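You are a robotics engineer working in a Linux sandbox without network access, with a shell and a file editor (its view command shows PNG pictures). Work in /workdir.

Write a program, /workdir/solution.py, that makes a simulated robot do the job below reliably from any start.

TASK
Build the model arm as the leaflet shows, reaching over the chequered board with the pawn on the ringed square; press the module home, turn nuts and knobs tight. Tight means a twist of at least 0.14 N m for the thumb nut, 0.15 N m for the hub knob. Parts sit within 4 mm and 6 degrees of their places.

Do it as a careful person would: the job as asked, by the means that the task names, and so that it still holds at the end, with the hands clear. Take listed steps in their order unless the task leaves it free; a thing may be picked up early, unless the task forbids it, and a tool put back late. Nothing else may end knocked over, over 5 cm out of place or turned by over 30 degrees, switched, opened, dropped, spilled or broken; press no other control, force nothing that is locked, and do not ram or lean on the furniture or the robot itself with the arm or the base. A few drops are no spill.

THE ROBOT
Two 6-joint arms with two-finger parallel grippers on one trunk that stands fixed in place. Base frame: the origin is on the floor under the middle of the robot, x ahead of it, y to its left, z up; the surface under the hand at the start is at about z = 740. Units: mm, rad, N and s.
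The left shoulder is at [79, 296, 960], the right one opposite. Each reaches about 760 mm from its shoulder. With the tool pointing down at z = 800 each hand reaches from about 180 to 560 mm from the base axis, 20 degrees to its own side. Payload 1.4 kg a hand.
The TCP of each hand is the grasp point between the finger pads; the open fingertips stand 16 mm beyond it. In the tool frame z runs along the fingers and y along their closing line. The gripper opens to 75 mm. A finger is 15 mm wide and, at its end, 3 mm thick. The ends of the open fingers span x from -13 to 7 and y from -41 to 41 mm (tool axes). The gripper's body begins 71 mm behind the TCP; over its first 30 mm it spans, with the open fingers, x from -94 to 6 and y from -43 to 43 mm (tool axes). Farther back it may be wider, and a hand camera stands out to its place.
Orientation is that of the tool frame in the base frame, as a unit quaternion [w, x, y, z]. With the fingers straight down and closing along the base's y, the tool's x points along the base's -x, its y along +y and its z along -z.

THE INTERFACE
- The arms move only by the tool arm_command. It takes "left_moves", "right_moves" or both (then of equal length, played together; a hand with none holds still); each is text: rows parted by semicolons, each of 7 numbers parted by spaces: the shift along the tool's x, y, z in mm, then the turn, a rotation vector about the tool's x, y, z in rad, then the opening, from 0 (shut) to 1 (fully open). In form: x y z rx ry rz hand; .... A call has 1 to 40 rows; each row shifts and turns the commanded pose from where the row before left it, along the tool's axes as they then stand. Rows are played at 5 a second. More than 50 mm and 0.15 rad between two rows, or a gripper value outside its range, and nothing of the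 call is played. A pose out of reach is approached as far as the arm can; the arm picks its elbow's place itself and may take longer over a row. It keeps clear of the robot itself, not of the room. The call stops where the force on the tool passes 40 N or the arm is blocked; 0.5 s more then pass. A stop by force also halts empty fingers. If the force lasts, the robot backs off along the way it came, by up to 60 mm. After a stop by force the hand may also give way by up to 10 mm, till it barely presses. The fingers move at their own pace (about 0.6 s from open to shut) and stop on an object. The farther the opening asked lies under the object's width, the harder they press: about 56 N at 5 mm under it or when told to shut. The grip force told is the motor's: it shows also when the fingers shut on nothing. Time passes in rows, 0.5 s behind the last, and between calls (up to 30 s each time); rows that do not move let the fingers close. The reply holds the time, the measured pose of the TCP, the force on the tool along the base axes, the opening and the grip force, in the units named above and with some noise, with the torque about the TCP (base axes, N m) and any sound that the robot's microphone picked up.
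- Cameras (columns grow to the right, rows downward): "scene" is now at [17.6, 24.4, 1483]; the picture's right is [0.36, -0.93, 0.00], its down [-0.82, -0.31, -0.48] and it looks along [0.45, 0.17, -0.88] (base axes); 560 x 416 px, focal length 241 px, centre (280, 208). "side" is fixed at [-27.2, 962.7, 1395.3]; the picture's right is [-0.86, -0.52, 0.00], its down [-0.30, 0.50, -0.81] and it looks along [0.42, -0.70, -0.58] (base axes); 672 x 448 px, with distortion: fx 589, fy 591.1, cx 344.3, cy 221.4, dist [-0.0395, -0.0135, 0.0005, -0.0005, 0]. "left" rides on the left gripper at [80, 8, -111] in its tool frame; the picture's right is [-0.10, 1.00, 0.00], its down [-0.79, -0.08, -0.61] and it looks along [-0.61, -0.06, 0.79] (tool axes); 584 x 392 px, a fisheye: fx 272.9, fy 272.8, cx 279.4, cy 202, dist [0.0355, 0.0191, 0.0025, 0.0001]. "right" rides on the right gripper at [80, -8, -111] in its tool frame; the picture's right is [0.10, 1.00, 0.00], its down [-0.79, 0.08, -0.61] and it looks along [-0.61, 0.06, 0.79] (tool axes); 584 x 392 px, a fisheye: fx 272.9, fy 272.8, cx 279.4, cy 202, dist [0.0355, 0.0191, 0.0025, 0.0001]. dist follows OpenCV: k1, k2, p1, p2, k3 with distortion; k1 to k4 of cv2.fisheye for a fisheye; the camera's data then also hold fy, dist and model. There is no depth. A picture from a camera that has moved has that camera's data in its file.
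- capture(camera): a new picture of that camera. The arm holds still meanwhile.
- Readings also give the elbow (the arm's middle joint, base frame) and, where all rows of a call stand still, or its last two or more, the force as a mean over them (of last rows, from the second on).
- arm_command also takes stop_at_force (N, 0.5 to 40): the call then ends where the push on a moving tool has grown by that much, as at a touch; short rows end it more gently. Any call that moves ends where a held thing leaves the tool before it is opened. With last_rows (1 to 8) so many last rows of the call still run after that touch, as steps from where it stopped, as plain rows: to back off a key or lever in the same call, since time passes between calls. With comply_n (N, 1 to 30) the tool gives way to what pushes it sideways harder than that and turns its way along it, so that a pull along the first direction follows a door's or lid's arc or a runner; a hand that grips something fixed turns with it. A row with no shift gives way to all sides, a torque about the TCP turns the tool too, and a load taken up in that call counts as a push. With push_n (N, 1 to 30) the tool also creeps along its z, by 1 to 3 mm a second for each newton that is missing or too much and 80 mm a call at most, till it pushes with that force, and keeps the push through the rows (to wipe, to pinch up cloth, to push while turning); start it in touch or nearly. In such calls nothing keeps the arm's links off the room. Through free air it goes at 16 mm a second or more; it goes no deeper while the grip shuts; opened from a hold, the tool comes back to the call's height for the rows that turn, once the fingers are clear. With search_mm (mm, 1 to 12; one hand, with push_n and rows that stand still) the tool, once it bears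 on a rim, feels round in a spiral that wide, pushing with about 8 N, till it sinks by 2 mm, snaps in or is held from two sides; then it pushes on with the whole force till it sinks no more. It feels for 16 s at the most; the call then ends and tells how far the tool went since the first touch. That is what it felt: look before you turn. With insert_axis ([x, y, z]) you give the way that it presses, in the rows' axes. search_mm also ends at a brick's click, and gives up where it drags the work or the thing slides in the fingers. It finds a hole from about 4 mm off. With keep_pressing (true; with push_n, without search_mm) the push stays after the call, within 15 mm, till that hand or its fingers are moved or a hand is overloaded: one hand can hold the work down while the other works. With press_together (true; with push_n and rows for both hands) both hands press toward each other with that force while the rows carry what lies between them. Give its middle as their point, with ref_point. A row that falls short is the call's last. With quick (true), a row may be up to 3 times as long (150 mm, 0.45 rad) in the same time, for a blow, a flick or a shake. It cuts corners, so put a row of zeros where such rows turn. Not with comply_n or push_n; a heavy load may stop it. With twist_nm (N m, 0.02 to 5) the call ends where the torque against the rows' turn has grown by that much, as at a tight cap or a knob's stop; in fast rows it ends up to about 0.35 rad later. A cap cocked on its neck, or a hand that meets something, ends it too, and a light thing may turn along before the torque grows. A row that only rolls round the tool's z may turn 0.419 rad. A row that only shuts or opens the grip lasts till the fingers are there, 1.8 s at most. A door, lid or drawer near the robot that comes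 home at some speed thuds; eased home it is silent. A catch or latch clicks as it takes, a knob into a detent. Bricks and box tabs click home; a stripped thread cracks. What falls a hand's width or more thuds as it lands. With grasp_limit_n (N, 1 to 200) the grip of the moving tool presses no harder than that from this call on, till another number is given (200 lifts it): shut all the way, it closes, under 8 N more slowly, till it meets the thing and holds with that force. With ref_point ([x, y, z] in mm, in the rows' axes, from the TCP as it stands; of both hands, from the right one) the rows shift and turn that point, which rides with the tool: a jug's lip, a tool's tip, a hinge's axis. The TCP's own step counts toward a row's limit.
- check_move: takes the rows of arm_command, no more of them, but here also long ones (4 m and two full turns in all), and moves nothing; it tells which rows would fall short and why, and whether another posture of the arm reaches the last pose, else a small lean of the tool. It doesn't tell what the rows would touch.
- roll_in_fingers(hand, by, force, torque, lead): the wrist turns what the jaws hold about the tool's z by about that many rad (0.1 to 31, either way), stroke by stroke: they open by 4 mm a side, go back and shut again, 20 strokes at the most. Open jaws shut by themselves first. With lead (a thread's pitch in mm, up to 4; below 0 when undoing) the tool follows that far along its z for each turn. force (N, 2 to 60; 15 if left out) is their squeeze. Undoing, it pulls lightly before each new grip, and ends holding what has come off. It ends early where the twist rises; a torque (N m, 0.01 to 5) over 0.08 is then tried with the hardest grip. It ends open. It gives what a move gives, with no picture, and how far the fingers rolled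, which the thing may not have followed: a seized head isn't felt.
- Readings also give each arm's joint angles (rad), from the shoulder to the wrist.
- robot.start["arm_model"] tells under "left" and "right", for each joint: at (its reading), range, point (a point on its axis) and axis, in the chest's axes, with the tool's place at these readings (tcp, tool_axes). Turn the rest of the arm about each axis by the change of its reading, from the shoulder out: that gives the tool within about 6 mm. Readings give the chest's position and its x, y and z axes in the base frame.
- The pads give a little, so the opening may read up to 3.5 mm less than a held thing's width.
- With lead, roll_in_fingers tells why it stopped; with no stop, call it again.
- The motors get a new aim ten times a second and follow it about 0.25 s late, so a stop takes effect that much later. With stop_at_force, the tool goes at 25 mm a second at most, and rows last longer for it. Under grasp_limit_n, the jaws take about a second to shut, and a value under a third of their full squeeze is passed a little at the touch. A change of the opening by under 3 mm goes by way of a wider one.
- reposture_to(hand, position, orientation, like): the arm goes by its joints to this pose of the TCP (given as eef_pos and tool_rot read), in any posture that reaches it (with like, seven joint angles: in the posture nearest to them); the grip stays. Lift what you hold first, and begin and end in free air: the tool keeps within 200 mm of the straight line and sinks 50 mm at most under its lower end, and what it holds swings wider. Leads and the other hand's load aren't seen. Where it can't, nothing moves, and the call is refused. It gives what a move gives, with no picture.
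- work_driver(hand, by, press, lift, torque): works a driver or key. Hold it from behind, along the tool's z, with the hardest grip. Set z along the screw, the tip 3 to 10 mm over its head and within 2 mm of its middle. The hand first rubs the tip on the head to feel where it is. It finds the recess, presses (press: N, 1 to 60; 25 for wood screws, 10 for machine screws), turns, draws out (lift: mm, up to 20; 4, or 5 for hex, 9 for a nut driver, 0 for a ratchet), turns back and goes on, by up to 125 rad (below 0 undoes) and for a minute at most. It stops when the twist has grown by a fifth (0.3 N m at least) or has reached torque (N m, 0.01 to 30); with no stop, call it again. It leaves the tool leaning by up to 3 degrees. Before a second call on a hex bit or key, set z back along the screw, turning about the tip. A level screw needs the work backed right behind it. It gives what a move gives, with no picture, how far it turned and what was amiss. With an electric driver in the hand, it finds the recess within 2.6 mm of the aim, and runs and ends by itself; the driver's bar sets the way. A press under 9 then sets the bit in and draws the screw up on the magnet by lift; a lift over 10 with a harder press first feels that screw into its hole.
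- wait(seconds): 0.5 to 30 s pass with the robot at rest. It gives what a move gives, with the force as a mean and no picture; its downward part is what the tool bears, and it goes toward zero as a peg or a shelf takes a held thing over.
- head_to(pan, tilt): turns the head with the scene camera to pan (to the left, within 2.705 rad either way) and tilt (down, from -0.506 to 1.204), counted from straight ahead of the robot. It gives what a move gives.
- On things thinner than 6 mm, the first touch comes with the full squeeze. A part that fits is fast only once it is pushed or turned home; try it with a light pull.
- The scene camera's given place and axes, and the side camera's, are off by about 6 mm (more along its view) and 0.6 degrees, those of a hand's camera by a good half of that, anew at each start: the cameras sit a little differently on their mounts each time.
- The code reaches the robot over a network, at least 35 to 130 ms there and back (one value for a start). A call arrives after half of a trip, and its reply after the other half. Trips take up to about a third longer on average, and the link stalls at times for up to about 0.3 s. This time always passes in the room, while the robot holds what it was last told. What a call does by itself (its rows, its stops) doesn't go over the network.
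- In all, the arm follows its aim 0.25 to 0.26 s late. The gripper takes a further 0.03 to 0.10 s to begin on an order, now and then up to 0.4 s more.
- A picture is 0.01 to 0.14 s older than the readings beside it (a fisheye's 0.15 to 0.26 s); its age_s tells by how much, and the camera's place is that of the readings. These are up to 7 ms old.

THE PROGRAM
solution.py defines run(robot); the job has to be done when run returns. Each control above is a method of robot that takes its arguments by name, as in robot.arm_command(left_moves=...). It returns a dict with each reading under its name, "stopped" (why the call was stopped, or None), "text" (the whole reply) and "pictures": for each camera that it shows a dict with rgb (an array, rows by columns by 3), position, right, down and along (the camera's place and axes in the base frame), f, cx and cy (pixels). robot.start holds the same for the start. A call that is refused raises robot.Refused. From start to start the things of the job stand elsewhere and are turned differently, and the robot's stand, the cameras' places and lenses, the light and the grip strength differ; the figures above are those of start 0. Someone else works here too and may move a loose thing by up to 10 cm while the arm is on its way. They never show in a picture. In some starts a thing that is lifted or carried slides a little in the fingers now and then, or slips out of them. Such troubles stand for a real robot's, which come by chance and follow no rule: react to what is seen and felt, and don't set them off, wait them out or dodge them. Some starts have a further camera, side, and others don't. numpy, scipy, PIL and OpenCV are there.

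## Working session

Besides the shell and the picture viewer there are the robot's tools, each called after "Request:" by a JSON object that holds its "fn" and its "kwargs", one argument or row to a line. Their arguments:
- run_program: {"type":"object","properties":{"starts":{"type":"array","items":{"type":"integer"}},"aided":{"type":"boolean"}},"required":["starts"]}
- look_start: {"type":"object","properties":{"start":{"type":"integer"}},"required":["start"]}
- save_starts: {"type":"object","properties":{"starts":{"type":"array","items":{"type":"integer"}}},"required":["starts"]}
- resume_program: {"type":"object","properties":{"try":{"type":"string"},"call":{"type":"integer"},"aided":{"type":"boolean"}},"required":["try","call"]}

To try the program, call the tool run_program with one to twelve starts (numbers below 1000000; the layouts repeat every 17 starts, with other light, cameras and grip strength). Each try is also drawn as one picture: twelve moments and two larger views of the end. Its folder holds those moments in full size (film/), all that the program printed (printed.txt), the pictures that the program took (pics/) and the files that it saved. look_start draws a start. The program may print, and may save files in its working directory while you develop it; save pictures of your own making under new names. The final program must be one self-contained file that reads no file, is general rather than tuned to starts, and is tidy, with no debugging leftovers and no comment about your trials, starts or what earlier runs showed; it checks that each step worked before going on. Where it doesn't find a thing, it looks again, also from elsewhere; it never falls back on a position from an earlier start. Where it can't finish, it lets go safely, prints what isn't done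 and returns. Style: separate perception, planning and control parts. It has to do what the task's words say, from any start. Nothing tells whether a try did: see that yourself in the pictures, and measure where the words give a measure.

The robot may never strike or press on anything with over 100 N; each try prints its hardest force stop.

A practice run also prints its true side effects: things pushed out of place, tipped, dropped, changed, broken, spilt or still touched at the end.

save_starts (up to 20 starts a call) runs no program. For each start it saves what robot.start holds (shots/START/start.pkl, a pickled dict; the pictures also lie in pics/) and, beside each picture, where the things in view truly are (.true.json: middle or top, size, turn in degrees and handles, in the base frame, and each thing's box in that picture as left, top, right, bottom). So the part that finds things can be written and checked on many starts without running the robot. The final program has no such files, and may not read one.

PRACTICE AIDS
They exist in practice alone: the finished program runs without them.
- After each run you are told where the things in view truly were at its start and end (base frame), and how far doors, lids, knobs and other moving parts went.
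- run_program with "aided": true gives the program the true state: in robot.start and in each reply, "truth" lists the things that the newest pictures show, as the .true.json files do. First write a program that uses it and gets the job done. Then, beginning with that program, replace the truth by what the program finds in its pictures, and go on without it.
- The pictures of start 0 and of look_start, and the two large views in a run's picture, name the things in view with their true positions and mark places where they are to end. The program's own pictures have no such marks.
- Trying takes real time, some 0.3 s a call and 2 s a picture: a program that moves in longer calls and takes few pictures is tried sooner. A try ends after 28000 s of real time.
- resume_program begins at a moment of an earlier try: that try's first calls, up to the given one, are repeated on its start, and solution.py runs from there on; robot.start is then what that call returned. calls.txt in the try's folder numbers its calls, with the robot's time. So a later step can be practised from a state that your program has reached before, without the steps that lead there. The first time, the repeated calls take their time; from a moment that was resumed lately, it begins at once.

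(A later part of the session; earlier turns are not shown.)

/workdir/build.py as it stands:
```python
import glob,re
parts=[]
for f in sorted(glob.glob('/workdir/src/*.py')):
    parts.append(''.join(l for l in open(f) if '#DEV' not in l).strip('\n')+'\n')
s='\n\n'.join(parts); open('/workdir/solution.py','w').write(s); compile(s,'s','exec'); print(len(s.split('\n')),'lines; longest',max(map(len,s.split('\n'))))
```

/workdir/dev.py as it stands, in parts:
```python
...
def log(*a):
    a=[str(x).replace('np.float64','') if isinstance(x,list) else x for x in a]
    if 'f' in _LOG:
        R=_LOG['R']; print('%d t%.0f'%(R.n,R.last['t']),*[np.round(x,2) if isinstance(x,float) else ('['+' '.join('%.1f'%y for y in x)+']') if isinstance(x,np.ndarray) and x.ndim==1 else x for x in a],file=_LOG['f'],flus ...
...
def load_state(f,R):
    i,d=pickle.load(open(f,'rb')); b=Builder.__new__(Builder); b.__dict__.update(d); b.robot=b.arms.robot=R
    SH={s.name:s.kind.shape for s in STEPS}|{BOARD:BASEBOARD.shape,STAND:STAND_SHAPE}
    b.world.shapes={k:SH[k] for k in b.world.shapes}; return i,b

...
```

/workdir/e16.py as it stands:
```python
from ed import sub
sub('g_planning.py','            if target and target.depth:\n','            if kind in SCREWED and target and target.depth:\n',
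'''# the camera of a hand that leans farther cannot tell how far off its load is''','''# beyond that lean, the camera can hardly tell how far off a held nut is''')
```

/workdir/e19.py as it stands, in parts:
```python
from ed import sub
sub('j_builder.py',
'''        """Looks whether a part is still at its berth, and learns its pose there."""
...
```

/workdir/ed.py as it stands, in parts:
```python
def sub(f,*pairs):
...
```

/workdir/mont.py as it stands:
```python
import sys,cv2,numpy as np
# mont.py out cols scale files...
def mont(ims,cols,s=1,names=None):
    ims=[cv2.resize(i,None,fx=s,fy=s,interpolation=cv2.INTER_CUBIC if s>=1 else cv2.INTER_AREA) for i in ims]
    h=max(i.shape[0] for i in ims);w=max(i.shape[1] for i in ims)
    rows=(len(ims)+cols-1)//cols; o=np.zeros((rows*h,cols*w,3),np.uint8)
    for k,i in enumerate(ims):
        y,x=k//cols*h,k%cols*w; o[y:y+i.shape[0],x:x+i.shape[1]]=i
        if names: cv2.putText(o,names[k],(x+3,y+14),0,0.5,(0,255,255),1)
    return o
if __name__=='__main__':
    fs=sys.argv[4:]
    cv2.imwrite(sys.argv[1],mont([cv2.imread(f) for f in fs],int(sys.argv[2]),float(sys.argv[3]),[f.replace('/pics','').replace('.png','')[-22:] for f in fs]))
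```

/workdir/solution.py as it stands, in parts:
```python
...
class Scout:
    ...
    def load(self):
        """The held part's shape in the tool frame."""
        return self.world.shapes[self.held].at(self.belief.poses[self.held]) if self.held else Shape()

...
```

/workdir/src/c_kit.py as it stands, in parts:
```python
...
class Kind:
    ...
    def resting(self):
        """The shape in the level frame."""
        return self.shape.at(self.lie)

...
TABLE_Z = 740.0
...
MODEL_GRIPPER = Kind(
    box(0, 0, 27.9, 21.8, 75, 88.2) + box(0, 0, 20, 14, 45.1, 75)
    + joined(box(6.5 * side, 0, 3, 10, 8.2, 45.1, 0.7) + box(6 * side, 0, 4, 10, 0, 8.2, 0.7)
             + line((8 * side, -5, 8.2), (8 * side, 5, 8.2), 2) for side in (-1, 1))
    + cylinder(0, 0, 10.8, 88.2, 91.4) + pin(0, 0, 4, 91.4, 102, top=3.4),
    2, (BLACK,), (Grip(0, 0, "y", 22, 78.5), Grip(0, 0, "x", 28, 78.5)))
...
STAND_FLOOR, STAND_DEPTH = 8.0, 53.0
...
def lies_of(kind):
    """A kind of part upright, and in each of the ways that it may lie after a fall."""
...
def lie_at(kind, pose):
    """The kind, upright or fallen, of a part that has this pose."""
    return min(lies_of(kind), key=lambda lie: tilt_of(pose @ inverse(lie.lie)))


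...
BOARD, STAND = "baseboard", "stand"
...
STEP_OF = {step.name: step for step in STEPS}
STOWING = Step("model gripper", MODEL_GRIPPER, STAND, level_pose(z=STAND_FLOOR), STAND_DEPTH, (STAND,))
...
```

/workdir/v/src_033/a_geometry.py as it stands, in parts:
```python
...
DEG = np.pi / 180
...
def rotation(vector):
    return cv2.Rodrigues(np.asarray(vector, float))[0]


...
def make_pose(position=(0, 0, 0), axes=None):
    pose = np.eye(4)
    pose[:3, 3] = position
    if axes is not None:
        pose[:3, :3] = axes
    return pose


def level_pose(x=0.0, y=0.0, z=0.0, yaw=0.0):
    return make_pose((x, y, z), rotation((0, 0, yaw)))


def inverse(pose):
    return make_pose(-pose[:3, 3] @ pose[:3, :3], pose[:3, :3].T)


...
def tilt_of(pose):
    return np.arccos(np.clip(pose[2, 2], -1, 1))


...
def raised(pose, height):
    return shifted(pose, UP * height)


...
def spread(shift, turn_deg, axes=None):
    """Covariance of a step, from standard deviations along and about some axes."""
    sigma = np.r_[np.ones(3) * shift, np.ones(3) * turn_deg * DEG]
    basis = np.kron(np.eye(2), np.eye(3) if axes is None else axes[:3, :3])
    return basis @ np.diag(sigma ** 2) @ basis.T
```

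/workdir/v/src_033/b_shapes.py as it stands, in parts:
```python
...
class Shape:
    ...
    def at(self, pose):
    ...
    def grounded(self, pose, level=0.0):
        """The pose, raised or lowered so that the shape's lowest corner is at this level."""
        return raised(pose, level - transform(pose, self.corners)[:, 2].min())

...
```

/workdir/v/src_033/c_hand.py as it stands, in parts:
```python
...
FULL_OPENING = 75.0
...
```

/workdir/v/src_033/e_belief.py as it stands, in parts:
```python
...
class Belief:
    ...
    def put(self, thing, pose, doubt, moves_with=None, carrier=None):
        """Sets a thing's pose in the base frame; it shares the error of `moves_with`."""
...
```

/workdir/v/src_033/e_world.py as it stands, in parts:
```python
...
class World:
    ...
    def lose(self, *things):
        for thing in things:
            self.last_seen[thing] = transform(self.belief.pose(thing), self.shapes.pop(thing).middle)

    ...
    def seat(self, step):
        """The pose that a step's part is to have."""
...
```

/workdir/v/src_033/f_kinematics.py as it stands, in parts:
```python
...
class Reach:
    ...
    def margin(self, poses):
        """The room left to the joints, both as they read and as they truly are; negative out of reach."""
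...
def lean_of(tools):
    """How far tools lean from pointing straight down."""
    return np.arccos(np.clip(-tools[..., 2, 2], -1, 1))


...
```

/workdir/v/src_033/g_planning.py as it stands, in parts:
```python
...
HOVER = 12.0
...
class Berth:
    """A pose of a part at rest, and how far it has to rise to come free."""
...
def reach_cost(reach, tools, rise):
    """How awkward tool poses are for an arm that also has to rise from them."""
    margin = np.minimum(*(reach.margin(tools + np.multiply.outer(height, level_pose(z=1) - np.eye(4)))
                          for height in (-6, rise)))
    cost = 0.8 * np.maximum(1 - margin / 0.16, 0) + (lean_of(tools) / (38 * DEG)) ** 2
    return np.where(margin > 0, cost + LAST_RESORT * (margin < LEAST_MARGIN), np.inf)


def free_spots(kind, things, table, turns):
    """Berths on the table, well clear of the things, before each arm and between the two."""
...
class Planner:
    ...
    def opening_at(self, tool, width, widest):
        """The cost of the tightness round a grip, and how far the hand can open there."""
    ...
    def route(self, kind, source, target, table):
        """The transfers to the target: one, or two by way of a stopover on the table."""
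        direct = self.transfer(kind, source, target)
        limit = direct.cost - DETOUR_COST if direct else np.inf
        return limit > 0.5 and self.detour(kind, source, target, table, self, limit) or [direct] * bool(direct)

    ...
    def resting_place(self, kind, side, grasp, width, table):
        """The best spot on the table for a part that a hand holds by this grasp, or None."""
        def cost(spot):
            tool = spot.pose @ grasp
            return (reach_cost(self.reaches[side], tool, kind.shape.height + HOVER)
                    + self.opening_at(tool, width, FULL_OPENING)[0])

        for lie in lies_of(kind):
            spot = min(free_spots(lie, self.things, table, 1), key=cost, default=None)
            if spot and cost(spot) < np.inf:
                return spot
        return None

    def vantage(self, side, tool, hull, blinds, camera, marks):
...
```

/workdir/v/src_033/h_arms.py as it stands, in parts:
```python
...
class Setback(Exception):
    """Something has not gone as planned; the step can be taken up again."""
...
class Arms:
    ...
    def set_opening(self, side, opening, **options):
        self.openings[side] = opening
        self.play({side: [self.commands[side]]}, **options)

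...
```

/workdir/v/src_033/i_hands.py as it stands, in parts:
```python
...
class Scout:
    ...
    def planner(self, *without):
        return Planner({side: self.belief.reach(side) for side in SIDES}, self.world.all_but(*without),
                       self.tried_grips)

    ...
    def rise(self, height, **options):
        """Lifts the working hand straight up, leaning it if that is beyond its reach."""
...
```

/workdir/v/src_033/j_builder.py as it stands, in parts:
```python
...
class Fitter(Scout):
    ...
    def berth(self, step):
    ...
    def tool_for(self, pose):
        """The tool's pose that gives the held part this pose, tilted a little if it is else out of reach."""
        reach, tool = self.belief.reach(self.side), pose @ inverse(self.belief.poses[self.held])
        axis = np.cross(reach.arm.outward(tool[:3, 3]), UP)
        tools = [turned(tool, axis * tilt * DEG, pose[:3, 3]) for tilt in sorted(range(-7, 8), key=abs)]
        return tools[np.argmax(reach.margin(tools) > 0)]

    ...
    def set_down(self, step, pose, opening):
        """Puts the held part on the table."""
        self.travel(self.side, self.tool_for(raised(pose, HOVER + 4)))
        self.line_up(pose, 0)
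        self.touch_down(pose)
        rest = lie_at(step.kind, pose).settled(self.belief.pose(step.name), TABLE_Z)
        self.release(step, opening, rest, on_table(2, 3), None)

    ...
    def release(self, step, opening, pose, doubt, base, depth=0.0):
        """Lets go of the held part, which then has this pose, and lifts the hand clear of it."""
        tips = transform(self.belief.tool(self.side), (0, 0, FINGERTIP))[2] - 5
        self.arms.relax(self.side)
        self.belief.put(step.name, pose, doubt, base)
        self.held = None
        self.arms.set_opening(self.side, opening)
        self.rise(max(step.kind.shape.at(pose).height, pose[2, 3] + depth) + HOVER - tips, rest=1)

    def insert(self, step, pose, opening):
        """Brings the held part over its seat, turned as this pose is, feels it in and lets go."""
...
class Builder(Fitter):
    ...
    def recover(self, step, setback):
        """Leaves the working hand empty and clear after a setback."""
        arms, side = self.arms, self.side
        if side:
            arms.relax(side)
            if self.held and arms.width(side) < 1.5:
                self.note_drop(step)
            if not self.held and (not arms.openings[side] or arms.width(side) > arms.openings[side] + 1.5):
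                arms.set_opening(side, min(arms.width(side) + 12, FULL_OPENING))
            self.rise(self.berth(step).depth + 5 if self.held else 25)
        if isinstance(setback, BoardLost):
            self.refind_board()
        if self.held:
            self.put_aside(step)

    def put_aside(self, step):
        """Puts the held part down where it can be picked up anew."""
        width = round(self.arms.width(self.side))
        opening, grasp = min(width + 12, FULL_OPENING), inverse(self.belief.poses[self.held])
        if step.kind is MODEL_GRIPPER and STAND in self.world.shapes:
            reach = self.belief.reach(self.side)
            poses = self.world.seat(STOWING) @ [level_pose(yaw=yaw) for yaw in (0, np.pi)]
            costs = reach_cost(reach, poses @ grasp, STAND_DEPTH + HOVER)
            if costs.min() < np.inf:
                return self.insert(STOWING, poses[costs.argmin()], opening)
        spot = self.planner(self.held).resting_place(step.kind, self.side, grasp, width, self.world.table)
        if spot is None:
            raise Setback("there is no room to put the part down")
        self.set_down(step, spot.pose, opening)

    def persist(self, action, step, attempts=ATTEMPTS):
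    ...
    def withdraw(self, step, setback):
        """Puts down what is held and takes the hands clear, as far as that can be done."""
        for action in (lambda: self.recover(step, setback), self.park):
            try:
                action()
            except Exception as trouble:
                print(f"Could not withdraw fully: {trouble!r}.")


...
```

```bash
cd /workdir; cat > e22.py <<'EOF'
from ed import sub
sub('g_planning.py','''        """The best spot on the table for a part that a hand holds by this grasp, or None."""
        def cost(spot):
            tool = spot.pose @ grasp
            return (reach_cost(self.reaches[side], tool, kind.shape.height + HOVER)
                    + self.opening_at(tool, width, FULL_OPENING)[0])

        for lie in lies_of(kind):
            spot = min(free_spots(lie, self.things, table, 1), key=cost, default=None)
            if spot and cost(spot) < np.inf:
                return spot
        return None
''','''        """The best pose on the table, if need be a tilted one, for a part that a hand holds by this grasp."""
        def cost(pose):
            return (reach_cost(self.reaches[side], pose @ grasp, lie.resting.height + HOVER)
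                    + self.opening_at(pose @ grasp, width, FULL_OPENING)[0])

        for tilt, lie in itertools.product(sorted(range(-60, 61, 12), key=abs), lies_of(kind)):
            turn = make_pose(axes=rotation(grasp[:3, 1] * tilt * DEG))
            poses = [kind.shape.grounded(spot.pose @ turn, TABLE_Z) for spot in free_spots(lie, self.things, table, 1)]
            if poses and cost(best := min(poses, key=cost)) < np.inf:
                return best
        return None
''')
sub('j_builder.py','''        """Puts the held part down where it can be picked up anew."""
        width = round(self.arms.width(self.side))
        opening, grasp = min(width + 12, FULL_OPENING), inverse(self.belief.poses[self.held])
        if step.kind is MODEL_GRIPPER and STAND in self.world.shapes:
            reach = self.belief.reach(self.side)
            poses = self.world.seat(STOWING) @ [level_pose(yaw=yaw) for yaw in (0, np.pi)]
            costs = reach_cost(reach, poses @ grasp, STAND_DEPTH + HOVER)
            if costs.min() < np.inf:
                return self.insert(STOWING, poses[costs.argmin()], opening)
        spot = self.planner(self.held).resting_place(step.kind, self.side, grasp, width, self.world.table)
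        if spot is None:
            raise Setback("there is no room to put the part down")
        self.set_down(step, spot.pose, opening)
''','''        """Puts the held part, if any, on the table; one that has to be left tilted is looked for anew."""
        if not self.held:
            return
        width, grasp = round(self.arms.width(self.side)), inverse(self.belief.poses[self.held])
        pose = self.planner(self.held).resting_place(step.kind, self.side, grasp, width, self.world.table)
        if pose is None:
            raise Setback("there is no room to put the part down")
        self.set_down(step, pose, self.wider_opening())
        if tilt_of(pose @ inverse(lie_at(step.kind, pose).lie)) > DEG:
            self.world.lose(step.name)
''','''        if self.held:
            self.put_aside(step)

    def put_aside(self, step):
''','''        if self.held == STOWING.name and STAND in self.world.shapes:
            self.stow()
        self.put_aside(step)

    def wider_opening(self):
        return min(round(self.arms.width(self.side)) + 12, FULL_OPENING)

    def stow(self):
        """Puts the held model gripper back into its stand, if the hand can get there."""
        reach = self.belief.reach(self.side)
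        poses = self.world.seat(STOWING) @ [level_pose(yaw=yaw) for yaw in (0, np.pi)]
        margins = [min(reach.margin(self.tool_for(raised(pose, height))) for height in (0, STAND_DEPTH + HOVER))
                   for pose in poses]
        if max(margins) > 0:
            self.insert(STOWING, poses[np.argmax(margins)], self.wider_opening())

    def put_aside(self, step):
''','''arms.set_opening(side, min(arms.width(side) + 12, FULL_OPENING))''','''arms.set_opening(side, self.wider_opening())''',
'''(lambda: self.recover(step, setback), self.park):''','''(lambda: self.recover(step, setback), lambda: self.put_aside(step), self.park):''',
'''self.rise(max(step.kind.shape.at(pose).height, pose[2, 3] + depth) + HOVER - tips, rest=1)''','''self.rise(max(step.kind.shape.at(pose).height, pose[2, 3] + depth, tips) + HOVER - tips, rest=1)''')
EOF
python e22.py; grep -n "def grounded" -A8 src/b_shapes.py; grep -n "def margin" -A14 src/f_kinematics.py; cat fake.py; grep -n "model gripper" runs/031_start171/log.txt | head -20
```

```text
81:    def grounded(self, pose, level=0.0):
82-        """The pose, raised or lowered so that the shape's lowest corner is at this level."""
83-        return raised(pose, level - transform(pose, self.corners)[:, 2].min())
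84-
85-    def edges_from(self, eye):
86-        """All edge samples, with the outlines that the cones show to this eye."""
87-        foot, top = self.cones[:, :3], self.cones[:, 3:6]
88-        foot_radius, top_radius, weight = self.cones[:, 6:].T
89-        length, axis = norm(top - foot), unit(top - foot)
115:    def margin(self, poses):
116-        """The room left to the joints, both as they read and as they truly are; negative out of reach."""
117-        arm, poses = self.arm, np.asarray(poses)
118-        own_side = poses[..., 1, 3] * np.sign(arm.base[1]) + PAST_THE_MIDDLE
119-        read, true = self.joints(poses), arm.joints(poses)
120-        read_bend, true_bend = read[..., 2] - STRAIGHT_ELBOW, true[..., 2] - STRAIGHT_ELBOW
121-        lost = np.maximum(true_bend ** 2 - read_bend ** 2 - HARMLESS_BEND ** 2, 0)
122-        read[..., 2] = STRAIGHT_ELBOW + np.sqrt(np.maximum(read_bend ** 2 - lost, 0))
123-        rooms = arm.room(read), arm.room(true, TRUE_JOINT_SLACK), own_side / 400
124-        return np.nan_to_num(np.min(rooms, 0), nan=-1.0)
125-
126-
127-def lean_of(tools):
128-    """How far tools lean from pointing straight down."""
129-    return np.arccos(np.clip(-tools[..., 2, 2], -1, 1))
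"""A kinematic stand-in that replays survey pictures, to catch coding slips."""
from dev import *
import dev
class Fake:
    Refused=RuntimeError
    def __init__(s,n):
        s.d='runs/006_start%d'%n; s.start,s.R=record(s.d); s.r=dict(s.start); s.K={k:Kinematics(s.start['arm_model'][k],make_pose(s.start['chest position'])) for k in SIDES}
        s.C={k:quaternion_pose(s.r[k+'_eef_pos'],s.r[k+'_tool_rot']) for k in SIDES}; s.w=0; s.pics=0; s.calls=0
    def head_to(s,**k): return s.r
    def capture(s,camera): s.pics+=1; return {'pictures':{camera:picture(s.d,s.R[2])[1] if camera=='scene' else s.start['pictures'][camera]}}
    def arm_command(s,**kw):
        r=dict(s.r,stopped=None,text='heard: snap',pictures={}); s.calls+=1
        for k in SIDES:
            if k+'_moves' in kw:
                rows=[np.array(x.split(),float) for x in kw[k+'_moves'].split(';')]; assert len(rows)<=40
                for x in rows:
                    assert norm(x[:3])<=50 and norm(x[3:6])<=.15*(1+2*(kw.get('quick',0))) and 0<=x[6]<=1; s.C[k]=s.C[k]@make_pose(x[:3],rotation(x[3:6])); q=s.K[k].joints(s.C[k])
                    if not ((q>s.K[k].limits[:,0]-[0,0,.11,0,0,0])&(q<s.K[k].limits[:,1])).all(): print('LIMIT',q)
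                r[k+'_eef_pos']=s.C[k][:3,3]; r[k+'_joint angles']=np.insert(q,2,0); r[k+'_gripper_width']=max(x[6]*75,s.w); r[k+'_torque']=[0,0,.3]
        if 'twist_nm' in kw and x[6]==0:
            s.k=getattr(s,'k',0)+1
            if s.k%6 in (5,0): r['stopped']='torque grew'
        r['t']+=len(rows)*.2+.6; s.r=r; return r
if __name__=='__main__':
  for n in map(int,sys.argv[1:]):
    f=Fake(n); b=Builder(f); t0=time.time(); w=b.world
    for s in SIDES: w.mount_camera(s,f.start['pictures'][s],75)
    b.arms.sweep({s:b.lookout(s,PARKED) for s in SIDES})
    B,L,F,cl,w.table=pickle.load(open('v/found%d.pkl'%n,'rb')); w.add(BOARD,BASEBOARD.shape,B,on_table(1,1)); w.scenery=LEAFLET_SHAPE.at(L)+Shape(cl); dev.find_parts=lambda *a:[(getattr(dev,k),P) for k,P in F]; dev.TableMap=lambda *a:0; w.find([],STEPS)
    dev.locate=lambda v,s,p,c,*a,**k:Fit(p,c*.5,.9,1000,0); dev.log=lambda *a:print(*a[:4]) if a[0] in("SETBACK","== fetch"," rake?") else 0
    def pick(step,t,p=b.pick): f.w=t.grip.width-1; p(step,t)
    b.pick=pick
    def push(step,side,tools,p=b.push):
        P=b.belief.pose(step.name); d=(tools[-1]-tools[0])[:3,3]*(1,1,0); print('push',step.name,P[:2,3],d)
        E=min(pushes(step.kind,P),key=lambda e:norm(e[1]-d)+norm(e[0]-transform(tools[0],(0,0,16))))[2]
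        b.seek=lambda st:w.add(st.name,st.kind.shape,E,on_table(2,2)); p(step,side,tools); del b.seek
    b.push=push
    for st in STEPS:
        try: b.take_step(st)
        except Setback as e: print(n,st.name,e); break
    print(n,'t',f.r['t'],f.pics,f.calls,'cpu',time.time()-t0); dev.locate=locate
855:859 t1393 == model gripper  [('left', (2.6), (0, 0, 'y', 22, 78.5, 0.0, 0.0, 0.0), 41)]
858:861 t1401   see model gripper 0.74/0.74 n183 s2 [-0.3 -0.6 -1.0 0.6 0.3 -0.2] 
864:867 t1413   see model gripper 0.63/0.63 n158 s4 [1.6 -1.6 0.7 -0.8 -1.1 -0.4] 
865:867 t1413    truth model gripper err [-0.3 -0.4 1.0 -0.2] in board [15.7 -37.7 213.0] yaw -91.0 tilt 1 board [462.0, 173.0] -1.0
878:882 t1433   see model gripper 0.73/0.74 n124 s3 [0.1 0.3 -1.6 1.1 -0.0 1.0] 
880:882 t1433    truth model gripper err [-0.1 -0.5 0.2 0.5] in board [37.7 -40.3 125.0] yaw -91.0 tilt 2 board [462.0, 173.0] -1.0
928:930 t1519   see model gripper 0.78/0.79 n130 s2 [-0.3 0.1 -0.4 -0.6 -0.3 -0.5] 
941:942 t1532   see model gripper 0.68/0.68 n81 s1 [-0.0 0.0 -1.2 -0.1 -0.0 -0.3] 
```

```bash
cd /workdir; cat > t107.py <<'EOF'
from dev import *
import re
for d in sorted(glob.glob('runs/031_start*')):
    L=[l.split() for l in open(d+'/log.txt') if ' STATE ' in l]
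    f=[l[3] for l in L if l[4]=='17']
    if not f: print(d,'none',[l[3:] for l in L][-2:]); continue
    i,b=load_state(d+'/state_%s.pkl'%f[0],None); st=STEP_OF['model gripper']
    pl=b.planner(st.name); r=pl.route(st.kind,b.berth(st),Berth(b.world.seat(st),st.entry),b.world.table)
    t=r[0]; b.side=t.side
    for slip in (0,12,-12):
        grasp=t.grasp@make_pose(axes=rotation((0,slip*DEG,0))); t0=time.time()
        b.belief.put(st.name,b.belief.tool(t.side)@inverse(grasp),spread(.1,.1),t.side,t.side); b.held=st.name
        reach=b.belief.reach(b.side); poses=b.world.seat(STOWING)@[level_pose(yaw=yaw) for yaw in (0,np.pi)]
        m=[min(reach.margin(b.tool_for(raised(pose,h))) for h in (0,STAND_DEPTH+HOVER)) for pose in poses]
        P=b.planner(st.name).resting_place(st.kind,t.side,grasp,t.grip.width,b.world.table)
        print(d[-3:],t.side,t.grip.across,round(lean_of(grasp)/DEG),'stow',np.round(m,2),'rest',None if P is None else (P[:3,3].round(),round(tilt_of(P)/DEG),round(lean_of(P@grasp)/DEG)),round(time.time()-t0,1))
EOF
python t107.py
```

```text
170 left y 32 stow [ 0.09 -1.  ] rest (array([275., -51., 745.]), 38, 70) 7.8
170 left y 20 stow [ 0.03 -1.  ] rest (array([275., -51., 746.]), 50, 70) 5.8
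170 left y 44 stow [ 0.31 -1.  ] rest (array([375., -86., 744.]), 26, 70) 7.1
171 left y 41 stow [ 0.07 -1.  ] rest (array([405., 294., 744.]), 26, 67) 7.5
171 left y 29 stow [ 0.08 -1.  ] rest (array([405., 294., 745.]), 38, 67) 6.1
171 left y 53 stow [ 0.07 -1.  ] rest (array([451.,  -0., 744.]), 26, 79) 8.4
172 right x 32 stow [ 0.5 -1. ] rest (array([ 378., -229.,  745.]), 74, 42) 1.9
172 right x 20 stow [ 0.32 -1.  ] rest (array([ 378., -229.,  744.]), 62, 42) 3.2
172 right x 44 stow [ 0.63 -1.  ] rest (array([ 378., -229.,  745.]), 74, 30) 1.4
173 right x 37 stow [ 0.17 -1.  ] rest (array([400.,   1., 743.]), 38, 75) 7.5
173 right x 25 stow [ 0.04 -1.  ] rest (array([400.,   1., 743.]), 38, 63) 6.8
173 right x 49 stow [ 0.34 -1.  ] rest (array([400.,   1., 742.]), 26, 75) 8.0
174 left x 32 stow [ 0.08 -1.  ] rest (array([312., 244., 745.]), 74, 42) 1.8
174 left x 20 stow [ 0.03 -1.  ] rest (array([350., 331., 744.]), 62, 42) 3.1
174 left x 44 stow [ 0.33 -1.  ] rest (array([350., 331., 745.]), 74, 30) 1.3
runs/031_start175 none [['336', '4'], ['369', '104']]
176 left x 24 stow [ 0.1 -1. ] rest (array([308., 331., 744.]), 62, 38) 2.5
176 left x 12 stow [-1. -1.] rest (array([315., 244., 744.]), 62, 50) 2.6
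176 left x 36 stow [ 0.26 -1.  ] rest (array([305., 279., 745.]), 74, 38) 1.3
177 right y 24 stow [0.05 0.03] rest (array([ 380., -331.,  747.]), 62, 38) 2.4
177 right y 12 stow [0.03 0.06] rest (array([ 380., -331.,  747.]), 62, 50) 2.4
177 right y 36 stow [ 0.11 -1.  ] rest (array([ 380., -331.,  748.]), 74, 38) 1.0
180 right y 16 stow [ 0.36 -0.  ] rest (array([ 405., -324.,  747.]), 62, 46) 3.4
180 right y 4 stow [0.23 0.09] rest (array([ 405., -236.,  747.]), 62, 58) 2.5
180 right y 28 stow [ 0.42 -0.16] rest (array([ 405., -236.,  748.]), 74, 46) 0.9
181 right y 46 stow [ 0.12 -1.  ] rest (array([ 380., -331.,  749.]), 86, 40) 0.3
181 right y 34 stow [ 0.03 -1.  ] rest (array([ 380., -331.,  748.]), 74, 40) 0.8
181 right y 58 stow [ 0.2 -1. ] rest (array([ 380., -331.,  749.]), 86, 28) 0.3
182 right x 37 stow [ 0.48 -1.  ] rest (array([ 380., -229.,  745.]), 74, 37) 1.2
182 right x 25 stow [ 0.3 -1. ] rest (array([ 380., -229.,  745.]), 74, 49) 1.2
182 right x 49 stow [ 0.62 -1.  ] rest (array([ 380., -229.,  746.]), 86, 37) 0.6
183 right y 24 stow [ 0.47 -0.04] rest (array([ 380., -331.,  747.]), 62, 38) 2.1
183 right y 12 stow [0.39 0.06] rest (array([ 380., -331.,  747.]), 62, 50) 2.1
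183 right y 36 stow [ 0.52 -0.32] rest (array([ 380., -331.,  748.]), 74, 38) 0.9
```

```bash
cd /workdir; cat t99.py; (timeout 500 python fake.py 0 3 > /tmp/f.txt 2>&1 &) ; timeout 400 python t99.py 2>&1 | tail -30; sleep 5; cat /tmp/f.txt
```

```text
"""survey's finding on cached views, against the places saved by the run"""
from replay import *
import dev
for d in sys.argv[1:]:
    views,sv_,B0,B,sc=survey_views(d); f=sorted(glob.glob('runs/%s/state_*.pkl'%d),key=lambda f:int(f.split('_')[-1][:-4]))[0]; _,b=load_state(f,None); w=b.world
    old={st.name:transform(b.belief.pose(st.name),st.kind.shape.middle) for st in STEPS if st.name in w.shapes}
    w.lose(*[k for k in w.shapes if k!=BOARD]); w.scenery=Shape(w.scenery.solids[:1]); n=[]
    fp=dev.find_parts
    def fp2(*a): n.append(len(a[2])); return fp(*a)
    dev.find_parts=fp2; w.find(views,STEPS); dev.find_parts=fp; out=[]
    for st in STEPS:
        if st.name not in w.shapes: out.append(st.name+' MISSING'); continue
        m=transform(b.belief.pose(st.name),st.kind.shape.middle)
        if norm(m-old.get(st.name,0))>4: out.append('%s %s'%(st.name,m[:2].round()))
    print(d,n,out,flush=True)
```

```bash
cd /workdir; timeout 420 python t99.py 031_start170 031_start172 031_start175 031_start177 031_start181 031_start183 2>&1 | tail -30; cat /tmp/f.txt
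```

```text
031_start170 [20] []
031_start172 [20] []
031_start175 [20] ['push rod [718.  -7.]']
031_start177 [20] []
031_start181 [20, 1] []
031_start183 [20] []
== fetch second thumb nut left 0.6382271468144045
== fetch shoulder horn left 0.6382271468144045
== fetch push rod right 1.4290592192511056
Setback with the pawn: the part does not sit right.
SETBACK pawn the part does not sit right
0 t 967.7999999999985 77 553 cpu 20.268789052963257
== fetch second counterweight right 0.6382271468144045
== fetch elbow horn left 0.3639214631414059
== fetch push rod left 0.1895282316478012
Setback with the pawn: the part does not sit right.
SETBACK pawn the part does not sit right
3 t 923.3999999999986 76 532 cpu 16.47926163673401
```

```bash
cd /workdir; python - <<'EOF'
from dev import *
s=pickle.load(open('runs/031_start175/start.pkl','rb'))
print([(t['name'],t['centre'],t['yaw']) for t in s['truth'] if 'rod' in t['name']])
f=sorted(glob.glob('runs/031_start175/state_*.pkl'),key=lambda f:int(f.split('_')[-1][:-4]))[0]; _,b=load_state(f,None); print(b.belief.pose('push rod')[:3,3], 'push rod' in b.world.shapes)
for l in lies_of(MODEL_GRIPPER): print(round(tilt_of(l.lie)/DEG),l.grips)
EOF
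python build.py; cp solution.py v/solution_034.py; cp -r src v/src_034; wc solution.py; awk 'length>120' solution.py | head; grep -n "log(\|check(\|DEV" solution.py | head; python -c "import solution"
```

```text
[('push rod', [717.0, -6.0, 743.0], 99.0)]
[716.73  -2.25 740.  ] True
0 (Grip(x=0, y=0, across='y', width=22, tip=78.5, cost=0.0, swing=0.0, roll=0.0), Grip(x=0, y=0, across='x', width=28, tip=78.5, cost=0.0, swing=0.0, roll=0.0))
86 (Grip(x=np.float64(81.30147009617568), y=np.float64(0.0), across='y', width=22, tip=np.float64(7.36943558046136), cost=0.0, swing=0.0, roll=0.0), Grip(x=np.float64(84.29416224695514), y=np.float64(0.0), across='y', width=22, tip=np.float64(7.578705001693736), cost=0.2, swing=0.0, roll=0.0), Grip(x=np.float64(50.875766563251034), y=np.float64(0.0), across='x', width=102, tip=np.float64(5.241863131265541), cost=1.0, swing=0.0, roll=0.0))
86 (Grip(x=np.float64(0.0), y=np.float64(-81.30147009617568), across='x', width=28, tip=np.float64(4.3268652271688985), cost=0.0, swing=0.0, roll=0.0), Grip(x=np.float64(0.0), y=np.float64(-84.29416224695514), across='x', width=28, tip=np.float64(4.536134648401273), cost=0.2, swing=0.0, roll=0.0), Grip(x=np.float64(0.0), y=np.float64(-50.875766563251034), across='y', width=102, tip=np.float64(2.1992927779730778), cost=1.0, swing=0.0, roll=0.0))
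2952 lines; longest 119
  2951  17204 145941 solution.py
1061:                    size = 0.25 * np.log(fit.samples) if fallen else 0.05 * np.log(kind.shape.radius)
```

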